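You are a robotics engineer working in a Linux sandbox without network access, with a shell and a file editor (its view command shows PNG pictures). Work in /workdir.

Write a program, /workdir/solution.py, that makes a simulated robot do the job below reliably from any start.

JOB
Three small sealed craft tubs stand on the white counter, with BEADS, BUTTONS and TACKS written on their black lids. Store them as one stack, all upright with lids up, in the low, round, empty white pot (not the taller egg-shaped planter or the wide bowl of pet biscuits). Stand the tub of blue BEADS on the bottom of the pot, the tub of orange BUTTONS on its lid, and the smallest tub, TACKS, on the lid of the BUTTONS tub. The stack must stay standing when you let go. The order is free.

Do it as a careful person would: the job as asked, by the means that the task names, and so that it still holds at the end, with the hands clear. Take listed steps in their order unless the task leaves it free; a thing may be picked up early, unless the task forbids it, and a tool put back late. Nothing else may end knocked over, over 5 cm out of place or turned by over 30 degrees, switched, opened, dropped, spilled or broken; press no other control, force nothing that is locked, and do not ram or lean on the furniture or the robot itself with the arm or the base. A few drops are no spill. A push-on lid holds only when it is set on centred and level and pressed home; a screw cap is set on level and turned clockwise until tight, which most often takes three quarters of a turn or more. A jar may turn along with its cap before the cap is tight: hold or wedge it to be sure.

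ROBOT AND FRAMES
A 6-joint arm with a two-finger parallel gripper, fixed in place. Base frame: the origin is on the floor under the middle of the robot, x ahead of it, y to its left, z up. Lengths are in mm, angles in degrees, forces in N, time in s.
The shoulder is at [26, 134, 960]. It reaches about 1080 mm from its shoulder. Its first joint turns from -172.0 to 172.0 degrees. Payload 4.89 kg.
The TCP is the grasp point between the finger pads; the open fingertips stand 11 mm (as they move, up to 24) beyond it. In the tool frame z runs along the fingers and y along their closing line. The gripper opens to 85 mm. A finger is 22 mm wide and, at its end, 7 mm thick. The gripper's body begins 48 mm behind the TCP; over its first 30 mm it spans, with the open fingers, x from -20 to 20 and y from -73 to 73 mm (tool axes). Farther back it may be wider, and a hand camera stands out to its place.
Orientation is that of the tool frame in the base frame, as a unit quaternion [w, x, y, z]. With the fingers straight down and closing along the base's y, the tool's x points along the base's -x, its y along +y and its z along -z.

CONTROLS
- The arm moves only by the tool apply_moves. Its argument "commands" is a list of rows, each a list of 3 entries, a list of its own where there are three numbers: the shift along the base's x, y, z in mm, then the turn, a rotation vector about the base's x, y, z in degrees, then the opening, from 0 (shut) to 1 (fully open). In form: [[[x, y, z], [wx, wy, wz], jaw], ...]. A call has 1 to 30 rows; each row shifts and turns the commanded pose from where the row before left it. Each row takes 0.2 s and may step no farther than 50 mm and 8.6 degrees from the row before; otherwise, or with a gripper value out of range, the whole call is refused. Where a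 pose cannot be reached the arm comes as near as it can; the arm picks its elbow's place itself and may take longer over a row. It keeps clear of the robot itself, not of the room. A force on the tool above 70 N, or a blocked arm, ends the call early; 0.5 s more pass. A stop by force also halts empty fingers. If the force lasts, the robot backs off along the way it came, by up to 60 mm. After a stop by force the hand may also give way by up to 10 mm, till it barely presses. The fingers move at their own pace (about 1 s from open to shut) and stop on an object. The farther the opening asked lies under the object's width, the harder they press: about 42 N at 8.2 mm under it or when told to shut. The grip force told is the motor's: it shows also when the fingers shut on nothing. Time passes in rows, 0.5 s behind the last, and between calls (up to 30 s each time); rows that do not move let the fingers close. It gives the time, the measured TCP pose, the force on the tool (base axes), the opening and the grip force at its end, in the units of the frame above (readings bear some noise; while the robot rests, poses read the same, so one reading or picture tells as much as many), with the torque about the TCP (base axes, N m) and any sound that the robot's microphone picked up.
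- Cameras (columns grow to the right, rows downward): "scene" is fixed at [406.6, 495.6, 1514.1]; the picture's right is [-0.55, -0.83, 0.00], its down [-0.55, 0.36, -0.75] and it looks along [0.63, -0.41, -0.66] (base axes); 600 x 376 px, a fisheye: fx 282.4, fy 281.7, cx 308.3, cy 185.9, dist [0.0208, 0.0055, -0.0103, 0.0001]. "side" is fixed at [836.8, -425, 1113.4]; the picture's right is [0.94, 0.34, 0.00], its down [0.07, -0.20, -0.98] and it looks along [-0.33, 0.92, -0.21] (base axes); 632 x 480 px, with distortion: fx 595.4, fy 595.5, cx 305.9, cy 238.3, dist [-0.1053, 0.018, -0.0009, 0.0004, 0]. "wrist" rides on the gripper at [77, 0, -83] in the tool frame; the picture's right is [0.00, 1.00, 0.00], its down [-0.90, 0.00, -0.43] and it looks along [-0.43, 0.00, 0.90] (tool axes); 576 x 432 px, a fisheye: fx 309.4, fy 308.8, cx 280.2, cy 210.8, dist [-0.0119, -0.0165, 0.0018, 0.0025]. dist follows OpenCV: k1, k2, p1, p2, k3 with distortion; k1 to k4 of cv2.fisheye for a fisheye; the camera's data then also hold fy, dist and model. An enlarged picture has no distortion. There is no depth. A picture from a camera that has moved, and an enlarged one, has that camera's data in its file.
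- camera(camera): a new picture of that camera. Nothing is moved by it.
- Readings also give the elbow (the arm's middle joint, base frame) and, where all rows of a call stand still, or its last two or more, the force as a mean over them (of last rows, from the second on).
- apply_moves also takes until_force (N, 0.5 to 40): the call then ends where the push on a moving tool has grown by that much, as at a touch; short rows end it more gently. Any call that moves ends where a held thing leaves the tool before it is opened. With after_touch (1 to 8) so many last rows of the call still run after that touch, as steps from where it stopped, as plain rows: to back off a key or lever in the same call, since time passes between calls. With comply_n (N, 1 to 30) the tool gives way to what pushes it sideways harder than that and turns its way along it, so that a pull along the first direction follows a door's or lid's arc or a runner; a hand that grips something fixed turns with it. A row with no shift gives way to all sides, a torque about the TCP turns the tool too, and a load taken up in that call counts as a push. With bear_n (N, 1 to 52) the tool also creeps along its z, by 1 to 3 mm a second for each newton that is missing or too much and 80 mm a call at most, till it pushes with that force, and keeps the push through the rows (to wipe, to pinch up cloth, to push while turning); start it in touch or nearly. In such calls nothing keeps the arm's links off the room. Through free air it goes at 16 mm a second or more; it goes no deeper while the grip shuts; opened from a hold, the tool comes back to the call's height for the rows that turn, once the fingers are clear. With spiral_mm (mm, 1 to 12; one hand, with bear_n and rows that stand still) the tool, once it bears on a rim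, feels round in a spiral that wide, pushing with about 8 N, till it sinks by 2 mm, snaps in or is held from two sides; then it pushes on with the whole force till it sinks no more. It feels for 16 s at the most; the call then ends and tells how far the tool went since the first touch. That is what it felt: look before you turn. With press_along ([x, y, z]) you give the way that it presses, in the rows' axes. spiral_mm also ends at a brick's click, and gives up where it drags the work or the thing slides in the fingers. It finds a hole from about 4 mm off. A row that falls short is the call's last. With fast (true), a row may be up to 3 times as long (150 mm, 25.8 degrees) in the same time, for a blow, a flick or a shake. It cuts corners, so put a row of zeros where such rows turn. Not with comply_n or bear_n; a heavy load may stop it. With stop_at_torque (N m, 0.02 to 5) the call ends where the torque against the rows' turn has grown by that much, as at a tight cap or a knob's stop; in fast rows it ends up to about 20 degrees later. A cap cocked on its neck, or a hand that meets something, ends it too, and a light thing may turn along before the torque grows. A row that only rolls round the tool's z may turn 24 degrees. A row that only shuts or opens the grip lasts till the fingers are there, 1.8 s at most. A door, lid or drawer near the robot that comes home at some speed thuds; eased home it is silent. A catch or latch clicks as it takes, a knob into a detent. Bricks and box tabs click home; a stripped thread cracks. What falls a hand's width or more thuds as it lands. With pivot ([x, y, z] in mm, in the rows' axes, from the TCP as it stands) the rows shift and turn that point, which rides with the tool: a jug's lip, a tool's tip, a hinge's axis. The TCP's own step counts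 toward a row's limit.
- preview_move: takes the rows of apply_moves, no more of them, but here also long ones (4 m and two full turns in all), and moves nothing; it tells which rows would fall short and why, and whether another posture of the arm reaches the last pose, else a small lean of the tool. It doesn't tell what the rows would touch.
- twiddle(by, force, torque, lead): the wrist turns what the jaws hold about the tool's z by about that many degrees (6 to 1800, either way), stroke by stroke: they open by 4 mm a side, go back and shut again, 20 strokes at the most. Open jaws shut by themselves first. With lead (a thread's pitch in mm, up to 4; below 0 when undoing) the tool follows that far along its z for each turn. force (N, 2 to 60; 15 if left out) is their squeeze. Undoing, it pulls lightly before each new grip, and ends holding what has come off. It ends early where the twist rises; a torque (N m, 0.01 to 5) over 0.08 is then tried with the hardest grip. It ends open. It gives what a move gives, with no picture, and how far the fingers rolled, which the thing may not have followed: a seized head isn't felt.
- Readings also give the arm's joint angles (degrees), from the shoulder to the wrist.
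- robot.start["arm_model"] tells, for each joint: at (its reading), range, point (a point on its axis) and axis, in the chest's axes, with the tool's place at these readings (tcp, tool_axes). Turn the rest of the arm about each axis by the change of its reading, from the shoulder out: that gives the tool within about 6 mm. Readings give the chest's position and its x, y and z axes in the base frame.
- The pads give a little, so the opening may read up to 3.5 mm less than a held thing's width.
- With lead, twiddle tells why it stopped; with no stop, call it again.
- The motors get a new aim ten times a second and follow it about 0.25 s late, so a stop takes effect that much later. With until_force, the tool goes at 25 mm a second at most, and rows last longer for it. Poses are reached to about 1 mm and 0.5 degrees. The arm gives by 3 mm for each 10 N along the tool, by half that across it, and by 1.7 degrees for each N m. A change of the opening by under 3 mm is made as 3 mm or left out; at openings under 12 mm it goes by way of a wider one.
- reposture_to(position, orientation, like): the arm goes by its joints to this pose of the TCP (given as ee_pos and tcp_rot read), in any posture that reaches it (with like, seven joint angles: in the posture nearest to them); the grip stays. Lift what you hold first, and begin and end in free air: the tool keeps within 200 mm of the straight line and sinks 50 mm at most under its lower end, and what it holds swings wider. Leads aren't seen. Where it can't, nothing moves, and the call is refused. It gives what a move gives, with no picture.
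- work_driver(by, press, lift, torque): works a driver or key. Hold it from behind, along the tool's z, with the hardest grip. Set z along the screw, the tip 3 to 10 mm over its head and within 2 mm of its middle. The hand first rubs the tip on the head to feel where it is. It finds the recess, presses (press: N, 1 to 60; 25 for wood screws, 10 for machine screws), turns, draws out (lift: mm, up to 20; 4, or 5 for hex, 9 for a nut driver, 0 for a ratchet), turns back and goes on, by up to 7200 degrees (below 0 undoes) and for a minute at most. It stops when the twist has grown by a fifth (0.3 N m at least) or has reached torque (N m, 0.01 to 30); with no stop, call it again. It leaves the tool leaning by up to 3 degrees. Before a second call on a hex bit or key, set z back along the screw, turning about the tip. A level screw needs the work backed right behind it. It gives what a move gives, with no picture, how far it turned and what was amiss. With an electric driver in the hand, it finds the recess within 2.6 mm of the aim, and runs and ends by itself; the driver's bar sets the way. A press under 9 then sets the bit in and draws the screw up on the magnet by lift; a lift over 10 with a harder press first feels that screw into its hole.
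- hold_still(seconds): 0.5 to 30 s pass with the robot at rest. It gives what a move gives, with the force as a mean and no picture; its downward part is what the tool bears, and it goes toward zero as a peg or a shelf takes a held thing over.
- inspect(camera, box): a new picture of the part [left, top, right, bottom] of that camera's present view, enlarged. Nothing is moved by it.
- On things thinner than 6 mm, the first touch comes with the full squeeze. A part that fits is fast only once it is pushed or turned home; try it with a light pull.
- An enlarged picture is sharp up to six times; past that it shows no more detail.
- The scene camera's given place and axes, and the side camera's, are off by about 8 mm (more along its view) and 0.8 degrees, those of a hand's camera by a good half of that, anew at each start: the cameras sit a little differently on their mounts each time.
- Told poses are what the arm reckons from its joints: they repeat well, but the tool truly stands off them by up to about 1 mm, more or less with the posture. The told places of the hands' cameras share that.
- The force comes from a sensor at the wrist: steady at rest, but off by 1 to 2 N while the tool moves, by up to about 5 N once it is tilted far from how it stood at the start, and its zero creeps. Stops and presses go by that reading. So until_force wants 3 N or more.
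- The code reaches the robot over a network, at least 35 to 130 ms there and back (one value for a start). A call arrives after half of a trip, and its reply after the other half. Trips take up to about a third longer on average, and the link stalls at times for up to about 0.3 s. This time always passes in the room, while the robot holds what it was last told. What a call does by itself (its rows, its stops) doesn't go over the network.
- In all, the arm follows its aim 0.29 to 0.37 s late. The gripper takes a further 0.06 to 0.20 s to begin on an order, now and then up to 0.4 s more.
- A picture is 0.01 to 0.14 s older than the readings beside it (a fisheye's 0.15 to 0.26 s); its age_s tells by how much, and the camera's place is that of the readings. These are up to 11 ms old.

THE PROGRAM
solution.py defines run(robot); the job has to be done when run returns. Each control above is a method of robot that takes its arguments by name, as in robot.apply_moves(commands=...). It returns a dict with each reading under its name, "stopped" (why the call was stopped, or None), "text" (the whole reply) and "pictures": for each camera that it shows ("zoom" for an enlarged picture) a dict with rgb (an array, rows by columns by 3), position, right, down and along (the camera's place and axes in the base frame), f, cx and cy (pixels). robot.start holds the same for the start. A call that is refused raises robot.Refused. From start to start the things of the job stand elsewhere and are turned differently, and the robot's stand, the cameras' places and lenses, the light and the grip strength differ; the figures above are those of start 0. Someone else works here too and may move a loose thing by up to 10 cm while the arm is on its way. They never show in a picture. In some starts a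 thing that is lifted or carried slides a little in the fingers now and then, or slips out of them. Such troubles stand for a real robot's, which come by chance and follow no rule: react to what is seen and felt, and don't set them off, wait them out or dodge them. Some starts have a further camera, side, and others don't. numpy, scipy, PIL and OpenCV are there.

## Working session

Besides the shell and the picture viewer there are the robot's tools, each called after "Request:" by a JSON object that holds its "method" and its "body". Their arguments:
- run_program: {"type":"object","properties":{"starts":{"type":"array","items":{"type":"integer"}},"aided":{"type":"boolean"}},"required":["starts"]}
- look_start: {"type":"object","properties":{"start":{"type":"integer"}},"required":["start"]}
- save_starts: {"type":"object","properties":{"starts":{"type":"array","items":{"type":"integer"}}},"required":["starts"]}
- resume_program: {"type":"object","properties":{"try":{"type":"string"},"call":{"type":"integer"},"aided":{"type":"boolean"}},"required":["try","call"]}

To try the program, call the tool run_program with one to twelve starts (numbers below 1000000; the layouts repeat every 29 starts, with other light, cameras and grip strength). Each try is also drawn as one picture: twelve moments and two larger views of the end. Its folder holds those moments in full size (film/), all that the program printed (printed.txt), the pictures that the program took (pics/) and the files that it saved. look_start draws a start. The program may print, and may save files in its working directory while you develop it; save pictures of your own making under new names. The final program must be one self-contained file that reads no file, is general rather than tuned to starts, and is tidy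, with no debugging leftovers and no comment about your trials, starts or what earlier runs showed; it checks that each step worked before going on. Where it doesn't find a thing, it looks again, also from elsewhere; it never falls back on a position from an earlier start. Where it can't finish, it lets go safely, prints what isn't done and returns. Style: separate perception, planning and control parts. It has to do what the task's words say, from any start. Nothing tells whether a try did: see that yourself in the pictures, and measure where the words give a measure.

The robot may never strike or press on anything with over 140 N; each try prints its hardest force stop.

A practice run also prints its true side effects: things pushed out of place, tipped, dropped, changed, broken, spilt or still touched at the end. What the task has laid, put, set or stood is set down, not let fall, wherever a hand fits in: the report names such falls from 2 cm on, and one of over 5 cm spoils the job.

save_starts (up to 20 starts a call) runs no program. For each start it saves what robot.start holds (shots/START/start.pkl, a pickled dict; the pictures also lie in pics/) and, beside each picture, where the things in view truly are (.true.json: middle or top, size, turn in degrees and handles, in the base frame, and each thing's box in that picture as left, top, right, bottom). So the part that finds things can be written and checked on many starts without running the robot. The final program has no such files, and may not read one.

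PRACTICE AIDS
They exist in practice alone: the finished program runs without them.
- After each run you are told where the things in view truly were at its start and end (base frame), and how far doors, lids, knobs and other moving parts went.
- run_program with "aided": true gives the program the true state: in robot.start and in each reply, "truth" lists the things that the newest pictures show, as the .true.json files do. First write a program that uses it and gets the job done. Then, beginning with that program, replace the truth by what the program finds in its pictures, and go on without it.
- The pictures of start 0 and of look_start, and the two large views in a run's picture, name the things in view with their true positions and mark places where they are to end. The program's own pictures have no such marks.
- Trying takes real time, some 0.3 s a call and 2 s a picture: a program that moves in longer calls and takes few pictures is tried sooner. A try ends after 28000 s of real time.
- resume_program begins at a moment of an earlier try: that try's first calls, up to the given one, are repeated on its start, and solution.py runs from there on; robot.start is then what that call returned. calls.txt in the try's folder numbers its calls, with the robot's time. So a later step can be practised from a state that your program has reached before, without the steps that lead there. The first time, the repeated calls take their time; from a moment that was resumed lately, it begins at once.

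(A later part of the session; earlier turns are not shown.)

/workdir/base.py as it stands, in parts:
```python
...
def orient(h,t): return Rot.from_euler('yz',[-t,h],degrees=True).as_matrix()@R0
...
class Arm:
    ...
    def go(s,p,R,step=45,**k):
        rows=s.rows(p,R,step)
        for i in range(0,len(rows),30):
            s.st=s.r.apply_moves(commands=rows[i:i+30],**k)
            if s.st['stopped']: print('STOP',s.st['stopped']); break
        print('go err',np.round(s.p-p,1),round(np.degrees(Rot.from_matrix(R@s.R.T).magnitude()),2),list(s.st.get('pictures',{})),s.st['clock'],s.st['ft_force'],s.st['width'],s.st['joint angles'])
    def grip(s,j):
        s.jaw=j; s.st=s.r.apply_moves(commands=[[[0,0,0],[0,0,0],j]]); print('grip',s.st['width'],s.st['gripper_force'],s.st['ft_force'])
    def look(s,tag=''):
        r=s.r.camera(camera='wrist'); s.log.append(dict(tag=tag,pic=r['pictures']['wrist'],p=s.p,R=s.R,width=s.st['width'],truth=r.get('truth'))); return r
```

Request:
{"method": "run_program", "body": {"starts": [11], "aided": true}}

```text
start 11: the program ran to its end; ended at 14 s after 17 calls; force stops 0; side effects: none; picture: runs/003_start11/film.png
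truly, at the start (base frame, mm): bead pot middle [861.0, 416.0, 800.0], turned 168.0 degrees; glazed pot top [619.0, 357.0, 775.0], turned 137.0 degrees; button pot middle [725.0, 190.0, 795.0], turned 154.0 degrees; tack pot middle [1032.0, 83.0, 790.0], turned -123.0 degrees; key fob middle [792.0, 120.0, 776.0], turned -65.0 degrees; bag of glass beads middle [919.0, 49.0, 820.0], turned -25.0 degrees
truly, at the end (base frame, mm): bead pot middle [861.0, 416.0, 800.0], turned 168.0 degrees; glazed pot top [619.0, 357.0, 775.0], turned 137.0 degrees; button pot middle [725.0, 190.0, 795.0], turned 154.0 degrees; tack pot middle [1032.0, 83.0, 790.0], turned -123.0 degrees; bag of glass beads middle [919.0, 49.0, 820.0], turned -25.0 degrees; key fob middle [792.0, 120.0, 776.0], turned -65.0 degrees; paper towel roll middle [1124.0, 262.0, 918.0], turned -45.0 degrees
truly, parts that move: cookie box lid turns from 0 (shut) to 110 (open) degrees: -0 at the start, -0 to -0 on the way, -0 at the end
.6, 4.3, 0.0, 82.2, 101.2, 86.2, -13.9]
go err [-0.4  0.   0. ] 0.43 [] 7.5 [0.7, 0.6, 0.2] 85.1 [30.5, 4.5, 0.0, 81.7, 100.3, 86.1, -14.0]
taken
dict_keys(['stopped', 'text', 'taken', 'truth', 'pictures'])
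[{'name': 'bead pot', 'centre': [861.0, 416.0, 800.0], 'size': [58.0, 55.0, 60.0], 'yaw': 168.0, 'tilt': 0, 'foot_top_z': [770.0, 830.0]}, {'name': 'glazed pot', 'top': [619.0, 357.0, 775.0], 'size': [83.0, 83.0], 'yaw': 137.0}, {'name': 'button pot', 'centre': [725.0, 190.0, 795.0], 'size': [58.0, 55.0, 50.0], 'yaw': 154.0, 'tilt': 0, 'foot_top_z': [770.0, 820.0]}, {'name': 'tack pot', 'centre': [1032.0, 83.0, 790.0], 'size': [46.0, 44.0, 40.0], 'yaw': -123.0, 'tilt': 0, 'foot_top_z': [770.0, 810.0]}, {'name': 'glazed pot', 'centre': [619.0, 357.0, 816.0], 'size': [172.0, 164.0, 92.0], 'yaw': 137.0, 'tilt': 0, 'foot_top_z': [770.0, 862.0]}, {'name': 'round planter', 'centre': [725.0, 513.0, 845.0], 'size': [164.0, 156.0, 150.0], 'yaw': -45.0, 'tilt': 0, 'foot_top_z': [770.0, 920.0]}]
{'stopped': None, 'text': 'every row is in reach', 'every row is in reach': '', 'truth': [{'name': 'bead pot', 'centre': [861.0, 416.0, 800.0], 'size': [58.0, 55.0, 60.0], 'yaw': 168.0, 'tilt': 0, 'foot_top_z': [770.0, 830.0]}, {'name': 'glazed pot', 'top': [619.0, 357.0, 775.0], 'size': [83.0, 83.0], 'yaw': 137.0}, {'name': 'button pot', 'centre': [725.0, 190.0, 795.0], 'size': [58.0, 55.0, 50.0], 'yaw': 154.0, 'tilt': 0, 'foot_top_z': [770.0, 820.0]}, {'name': 'tack pot', 'centre': [1032.0, 83.0, 790.0], 'size': [46.0, 44.0, 40.0], 'yaw': -123.0, 'tilt': 0, 'foot_top_z': [770.0, 810.0]}, {'name': 'glazed pot', 'centre': [619.0, 357.0, 816.0], 'size': [172.0, 164.0, 92.0], 'yaw': 137.0, 'tilt': 0, 'foot_top_z': [770.0, 862.0]}, {'name': 'round planter', 'centre': [725.0, 513.0, 845.0], 'size': [164.0, 156.0, 150.0], 'yaw': -45.0, 'tilt': 0, 'foot_top_z': [770.0, 920.0]}], 'pictures': {}}
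go err [ 0.4  0.1 -0.3] 0.18 [] 9.1 [0.2, 0.3, 0.4] 85.1 [29.8, 44.8, 0.0, 17.8, 62.7, 89.9, -10.2]
go err [-0.5  0.6  0.3] 0.36 [] 11.8 [0.1, 0.9, -0.7] 85.1 [14.9, 44.2, 0.0, 19.0, 63.6, 89.9, -10.1]
go err [ 0.3 -0.3  0.3] 0.29 [] 13.5 [0.6, 0.0, -0.2] 85.1 [-0.1, 45.5, 0.0, 16.3, 61.7, 90.1, -10.0]
2.64 times; it has an f, cx and cy of its own
{'position': array([ 732.3,  118.1, 1282.8]), 'right': array([-0.172 ,  0.9851, -0.0021]), 'down': array([0.8903, 0.1564, 0.4277]), 'along': array([ 0.4217,  0.0717, -0.904 ]), 'f': 816.5, 'cx': 263.6, 'cy': 394.1, 'age_s': 0.185} (576, 576, 3)
```

```bash
cd /workdir; ls runs/003_start11 runs/003_start11/pics; head -c 2500 runs/003_start11/printed.txt; cat runs/003_start11/calls.txt | head -30
cat > ms.py <<'E'
import sys,glob,cv2,numpy as np
fs=[f for a in sys.argv[2:] for f in sorted(glob.glob(a))]
ims=[cv2.resize(cv2.imread(f),(576,432)) for f in fs]
for im,f in zip(ims,fs): cv2.putText(im,f.split('/')[-1][:-4],(5,20),0,.6,(0,0,255),2)
n=int(sys.argv[1])
while len(ims)%n: ims.append(np.zeros_like(ims[0]))
cv2.imwrite('pics/m.png',np.vstack([np.hstack(ims[i:i+n]) for i in range(0,len(ims),n)]))
E
python3 ms.py 3 'runs/003_start11/pics/*wrist.png' 'runs/003_start11/pics/*zoom.png'
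```

```text
runs/003_start11:
calls.txt
film
film.png
log.pkl
pics
printed.txt
solution.py

runs/003_start11/pics:
000_scene.json
000_scene.png
000_side.json
000_side.png
000_wrist.json
000_wrist.png
003_wrist.json
003_wrist.png
005_wrist.json
005_wrist.png
008_wrist.json
008_wrist.png
010_wrist.json
010_wrist.png
013_wrist.json
013_wrist.png
016_wrist.json
016_wrist.png
018_wrist.json
018_wrist.png
019_zoom.json
019_zoom.png
go err [-0.1  0.3  0. ] 0.11 [] 1.5 [0.3, 0.0, -0.1] 85.1 [-22.3, -1.1, 0.0, 82.7, 81.7, 90.0, -22.3]
clock: 1.5
ee_pos: [554.8, -58.3, 1200.0]
tcp_rot: [0.001, 0.0, 1.0, 0.0]
ft_force: [0.3, 0.0, -0.1]
ft_torque: [-0.02, 0.06, 0.0]
width: 85.1
gripper_force: 0.1
joint angles: [-22.3, -1.1, 0.0, 82.7, 81.7, 90.0, -22.3]
elbow: [55.3, 10.0, 1385.1]
joints allow a turn about the tool's z of: [190.0, -150.0]
chest position: [0.1, -0.0, 960.1]
chest axes: [[1.0, 0.0, 0.0], [0.0, 1.0, 0.0], [0.0, 0.0, 1.0]]
dict_keys(['stopped', 'text', 'clock', 'ee_pos', 'tcp_rot', 'ft_force', 'ft_torque', 'width', 'gripper_force', 'joint angles', 'elbow', "joints allow a turn about the tool's z of", 'chest position', 'chest axes', 'truth', 'pictures'])
go err [0.4 0.3 0.3] 0.55 [] 2.8 [0.3, 1.1, 0.4] 85.1 [-14.3, 4.7, 0.0, 81.5, 100.3, 86.6, -13.8]
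go err [-0.4 -0.8 -0.1] 0.43 [] 4.4 [0.1, 0.7, 0.5] 85.1 [0.5, 4.1, 0.0, 82.4, 101.4, 86.4, -14.1]
go err [-0.2  0.4 -0.3] 0.23 [] 5.9 [0.1, 0.7, 0.3] 85.1 [15.6, 4.3, 0.0, 82.2, 101.2, 86.2, -13.9]
go err [-0.4  0.   0. ] 0.43 [] 7.5 [0.7, 0.6, 0.2] 85.1 [30.5, 4.5, 0.0, 81.7, 100.3, 86.1, -14.0]
taken
dict_keys(['stopped', 'text', 'taken', 'truth', 'pictures'])
[{'name': 'bead pot', 'centre': [861.0, 416.0, 800.0], 'size': [58.0, 55.0, 60.0], 'yaw': 168.0, 'tilt': 0, 'foot_top_z': [770.0, 830.0]}, {'name': 'glazed pot', 'top': [619.0, 357.0, 775.0], 'size': [83.0, 83.0], 'yaw': 137.0}, {'name': 'button pot', 'centre': [725.0, 190.0, 795.0], 'size': [58.0, 55.0, 50.0], 'yaw': 154.0, 'tilt': 0, 'foot_top_z': [770.0, 820.0]}, {'name': 'tack pot', 'centre': [1032.0, 83.0, 790.0], 'size': [46.0, 44.0, 40.0], 'yaw': -123.0, 'tilt': 0, 'foot_top_z': [770.0, 810.0]}, {'name': 'glazed pot', 'centre': [619.0, 357.0, 816.0], 'size': [172.0, 164.0, 92.0], 'yaw': 137.0, 'tilt': 0, 'foot_top_z': [770.0, 862.0]}, {'name': 'round planter', 'centre': [725.0, 513.0, 845.0], 'size': [164.0, 156.0, 150.0], 'yaw': -45.0, 'tilt': 0, 'foot_top_z': [770.0, 920.0]}]
{'stopped': None, 'text': 'every row is in reach', 'every row is in reach': '', 'truth': [{'name': 'bead pot', 'centre': [861.0, 416.0, 800.0], 'size': [58.0, 55.0, 60.0], 'yaw': 168.0, 'tilt': 0, 'foot_top_z': [770.0, 830.0]}, {'name': 'glazed pot', 'top': [619.0, 357.0, 775.0], 'size': [83.0, 83.0], 'yaw': 137.0}, {'name': 'button pot', 'centre': [725.0, 190.0, 795.0], 'size': [58.0, 55.0, 50.0], 'yaw': 154.0, 'tilt': 0, 'foot_top_z': [770.0, 820.0]}, {'name': 'tack pot', 'centre': [1032.0,1 1.5 s apply_moves
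2 2.8 s apply_moves
3 2.9 s camera
4 4.4 s apply_moves
5 4.4 s camera
6 5.9 s apply_moves
7 6.0 s camera
8 7.5 s apply_moves
9 7.5 s camera
10 7.6 s preview_move
11 9.1 s apply_moves
12 9.2 s camera
13 11.8 s apply_moves
14 11.8 s camera
15 13.5 s apply_moves
16 13.6 s camera
17 13.6 s inspect
```

View /workdir/pics/m.png

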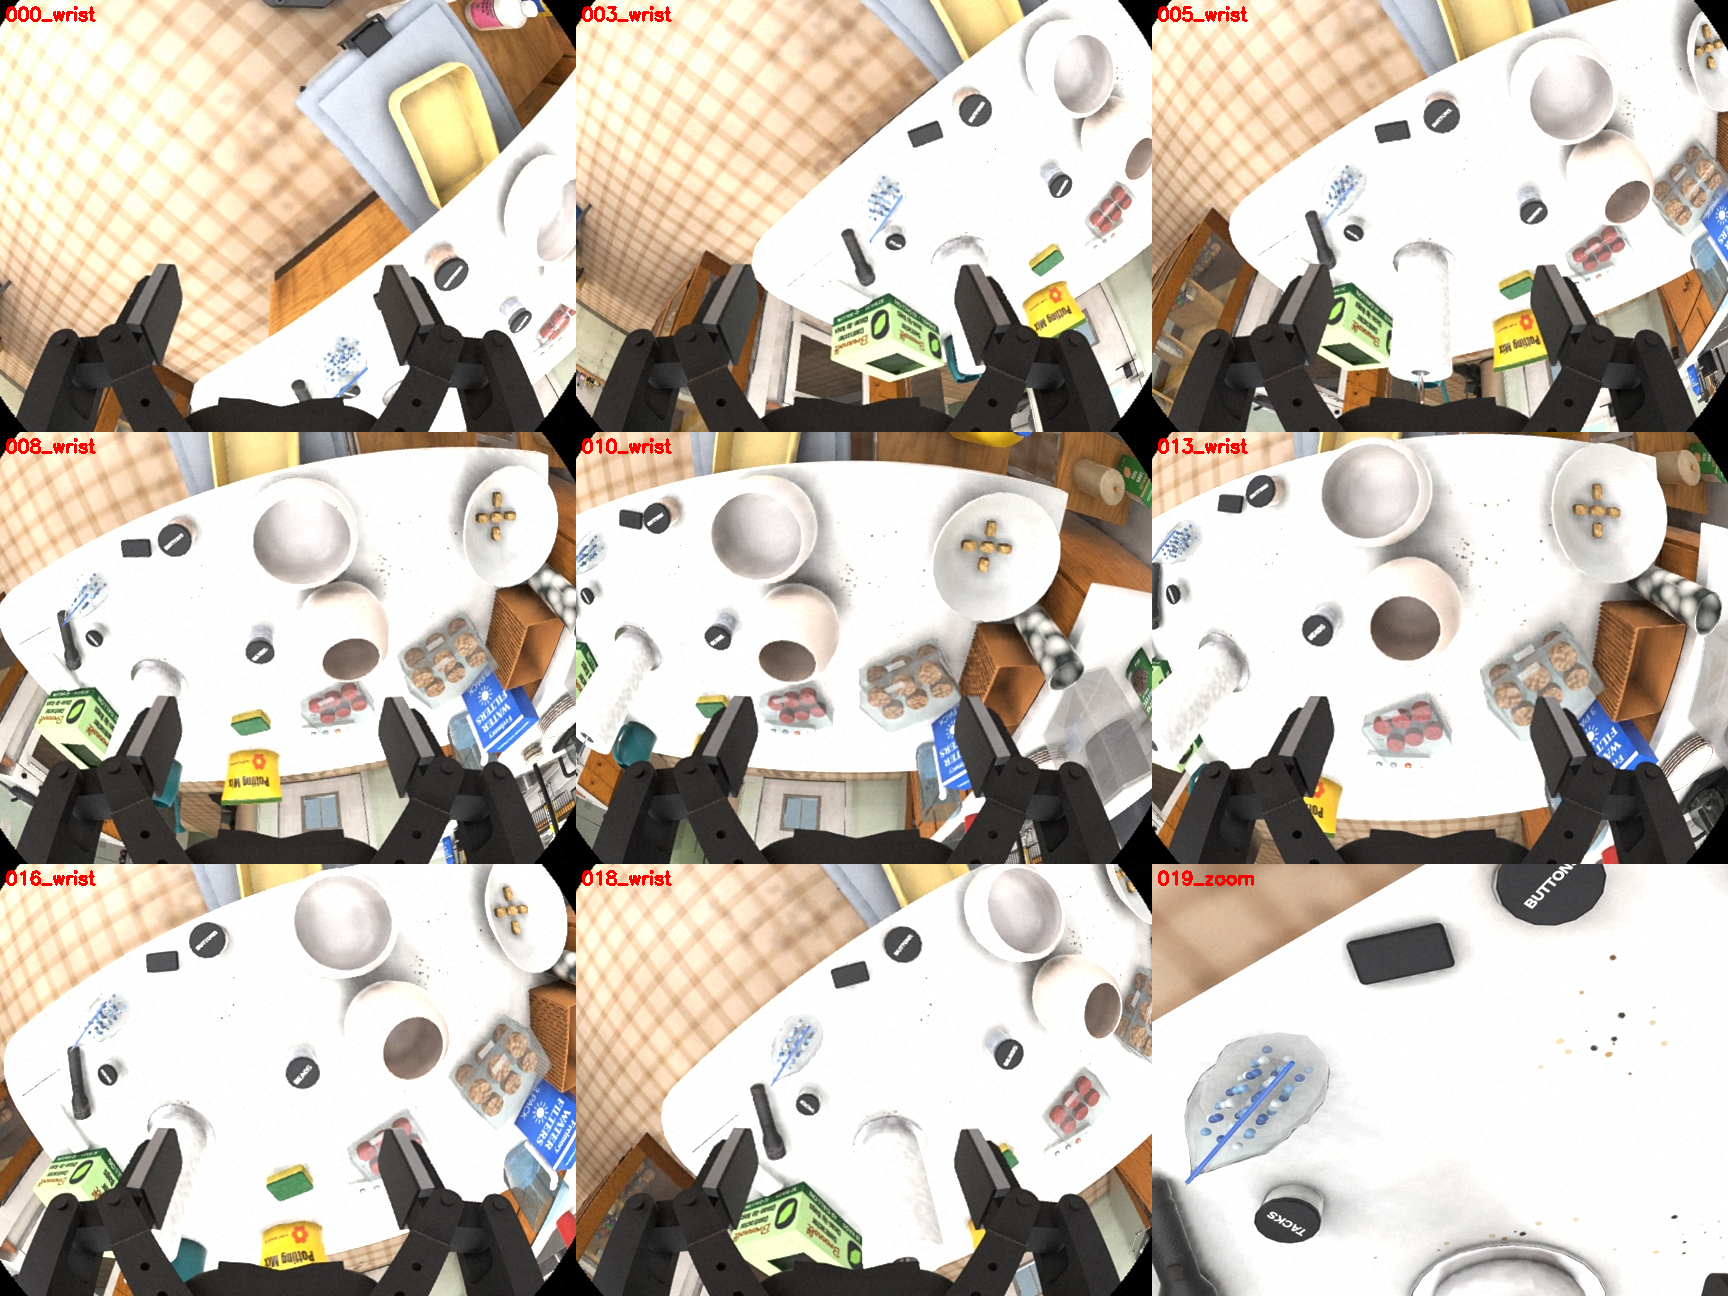

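```bash
cd /workdir; cat > dev.py <<'E'
import numpy as np, cv2, json, pickle, glob
np.set_printoptions(precision=1, suppress=True, linewidth=160)
def load(path):
    d=json.load(open(path[:-4]+'.json')); d['rgb']=cv2.imread(path)[:,:,::-1].copy()
    for k in ('position','right','down','along'): d[k]=np.array(d[k])
    return d
def proj(c,P):
    P=np.asarray(P,float)-c['position']; x,y,z=P@c['right'],P@c['down'],P@c['along']
    k=c.get('dist'); m=c.get('model')
    if m=='fisheye':
        r=np.hypot(x,y)+1e-9; t=np.arctan2(r,z); s=t*(1+k[0]*t**2+k[1]*t**4+k[2]*t**6+k[3]*t**8)/r; a,b=x*s,y*s
    else:
        a,b=x/z,y/z
        if m:
            r2=a*a+b*b; s=1+k[0]*r2+k[1]*r2**2+k[4]*r2**3
            a,b=a*s+2*k[2]*a*b+k[3]*(r2+2*a*a),b*s+k[2]*(r2+2*b*b)+2*k[3]*a*b
    return np.stack([c['f']*a+c['cx'],c.get('fy',c['f'])*b+c['cy']],-1)
def vplane(c,xy,z0,z1,half,res=0.25):
    d=np.array(xy)-c['position'][:2]; d/=np.linalg.norm(d); t=np.array([d[1],-d[0]])
    s,z=np.meshgrid(np.arange(-half,half,res),np.arange(z1,z0,-res))
    P=np.dstack([xy[0]+s*t[0],xy[1]+s*t[1],z]); uv=proj(c,P).astype('f4')
    im=cv2.remap(c['rgb'],uv[...,0],uv[...,1],cv2.INTER_CUBIC)[:,:,::-1].copy()
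    return im
def grid(im,half,z0,z1,res,step=10):
    o=im.copy()
    for s in np.arange(-half,half+1,step): cv2.line(o,(int((s+half)/res),0),(int((s+half)/res),o.shape[0]),(0,0,255) if s%50==0 else (0,255,0),1)
    for z in np.arange(z0,z1+1,step): cv2.line(o,(0,int((z1-z)/res)),(o.shape[1],int((z1-z)/res)),(0,0,255) if z%50==0 else (0,255,0),1)
    return cv2.addWeighted(o,.3,im,.7,0)
E
cat base.py > solution.py; cat >> solution.py <<'E'
def run(robot):
    a=Arm(robot)
    from numpy import array
    c=robot.start['pictures']['side']
    def shot(P,h):
        P=array(P,float)-c['position']; z=P@c['along']
        u=c['f']*(P@c['right'])/z+c['cx']; v=c['f']*(P@c['down'])/z+c['cy']; r=h*c['f']/z
        robot.inspect(camera='side',box=[int(max(0,u-r)),int(max(0,v-r)),int(min(632,u+r)),int(min(480,v+r))])
    shot([456,436,816],110); shot([619,548,845],110); shot([626,360,795],45); shot([747,232,790],45); shot([801,503,800],45)
    P=[600,150,1010]
    a.go(P,orient(20,0)); robot.hold_still(seconds=1); shot([600,150,1080],130)
    a.go(P,orient(110,0)); robot.hold_still(seconds=1); shot([600,150,1080],130); a.look()
    a.grip(55/85); robot.hold_still(seconds=1); shot([600,150,1080],130); a.look()
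    a.grip(44/85); robot.hold_still(seconds=1); a.look()
    a.grip(70/85); robot.hold_still(seconds=1); a.look()
    pickle.dump(a.log,open('log.pkl','wb'))
E
```

```text
(no output)
```

Request:
{"method": "run_program", "body": {"starts": [0], "aided": true}}

```text
start 0: the program ran to its end; ended at 18 s after 22 calls; force stops 0; side effects: none; picture: runs/004_start0/film.png
truly, at the start (base frame, mm): bead pot middle [801.0, 503.0, 800.0], turned -114.0 degrees; glazed pot top [456.0, 436.0, 775.0], turned -145.0 degrees; button pot middle [626.0, 360.0, 795.0], turned 142.0 degrees; tack pot middle [747.0, 232.0, 790.0], turned 172.0 degrees; glazed pot middle [456.0, 436.0, 816.0], turned -145.0 degrees; key fob middle [686.0, 156.0, 776.0], turned -65.0 degrees; yellow basket middle [453.0, 269.0, 657.0], turned -57.0 degrees; litter bin lid middle [455.0, 279.0, 615.0], turned to -0.0 degrees (shut 0.0, open 80.0)
truly, at the end (base frame, mm): bead pot middle [801.0, 503.0, 800.0], turned -114.0 degrees; glazed pot top [456.0, 436.0, 775.0], turned -145.0 degrees; button pot middle [626.0, 360.0, 795.0], turned 142.0 degrees; tack pot middle [747.0, 232.0, 790.0], turned 172.0 degrees; key fob middle [686.0, 156.0, 776.0], turned -65.0 degrees; bag of glass beads middle [813.0, 85.0, 820.0], turned -25.0 degrees; glazed pot middle [456.0, 436.0, 816.0], turned -145.0 degrees; yellow basket middle [453.0, 269.0, 657.0], turned -57.0 degrees; round planter middle [619.0, 548.0, 845.0], turned -45.0 degrees; litter bin lid middle [455.0, 279.0, 615.0], turned to -0.0 degrees (shut 0.0, open 80.0)
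truly, parts that move: litter bin lid turns from 0 (shut) to 80 (open) degrees: -0 at the start, -0 to -0 on the way, -0 at the end
go err [ 0.  -0.4  0.3] 0.25 [] 2.2 [-0.5, 0.0, 0.3] 85.1 [1.6, 9.8, 0.0, 99.0, 108.8, 89.9, -18.2]
go err [ 0.  -0.3  0.6] 0.23 [] 7.0 [-0.4, -0.6, 0.6] 85.1 [1.7, 9.8, 0.0, 99.0, 109.0, 90.0, -108.6]
grip 55.2 0.0 [-0.8, -0.6, 0.2]
grip 44.5 0.0 [-0.6, -0.9, 0.5]
grip 70.4 0.1 [-0.9, -0.7, 0.4]
```

```bash
cd /workdir; ls runs/004_start0/pics | tr '\n' ' '; python3 - <<'E'
from dev import *
z=sorted(glob.glob('runs/004_start0/pics/*zoom.png'))
c=[load(f) for f in z]
a=grid(vplane(c[0],(456,436),750,930,100,.3),100,750,930,.3)
b=grid(vplane(c[1],(619,548),750,930,100,.3),100,750,930,.3)
t=[grid(vplane(k,p,760,850,40,.15),40,760,850,.15) for k,p in zip(c[2:5],[(626,360),(747,232),(801,503)])]
r1=np.hstack([a,b]); r2=np.hstack(t); w=max(r1.shape[1],r2.shape[1])
pad=lambda r:np.pad(r,((0,0),(0,w-r.shape[1]),(0,0)))
cv2.imwrite('pics/a.png',np.vstack([pad(r1),pad(r2)]))
h=[grid((255*(vplane(k,(600,150),970,1200,120,.4)/255.)**.55).astype('u1'),120,970,1200,.4) for k in c[5:8]]
cv2.imwrite('pics/b.png',np.hstack(h))
E
```

```text
000_scene.json 000_scene.png 000_side.json 000_side.png 000_wrist.json 000_wrist.png 001_zoom.json 001_zoom.png 002_zoom.json 002_zoom.png 003_zoom.json 003_zoom.png 004_zoom.json 004_zoom.png 005_zoom.json 005_zoom.png 008_zoom.json 008_zoom.png 012_zoom.json 012_zoom.png 013_wrist.json 013_wrist.png 016_zoom.json 016_zoom.png 017_wrist.json 017_wrist.png 021_wrist.json 021_wrist.png 024_wrist.json 024_wrist.png 
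```

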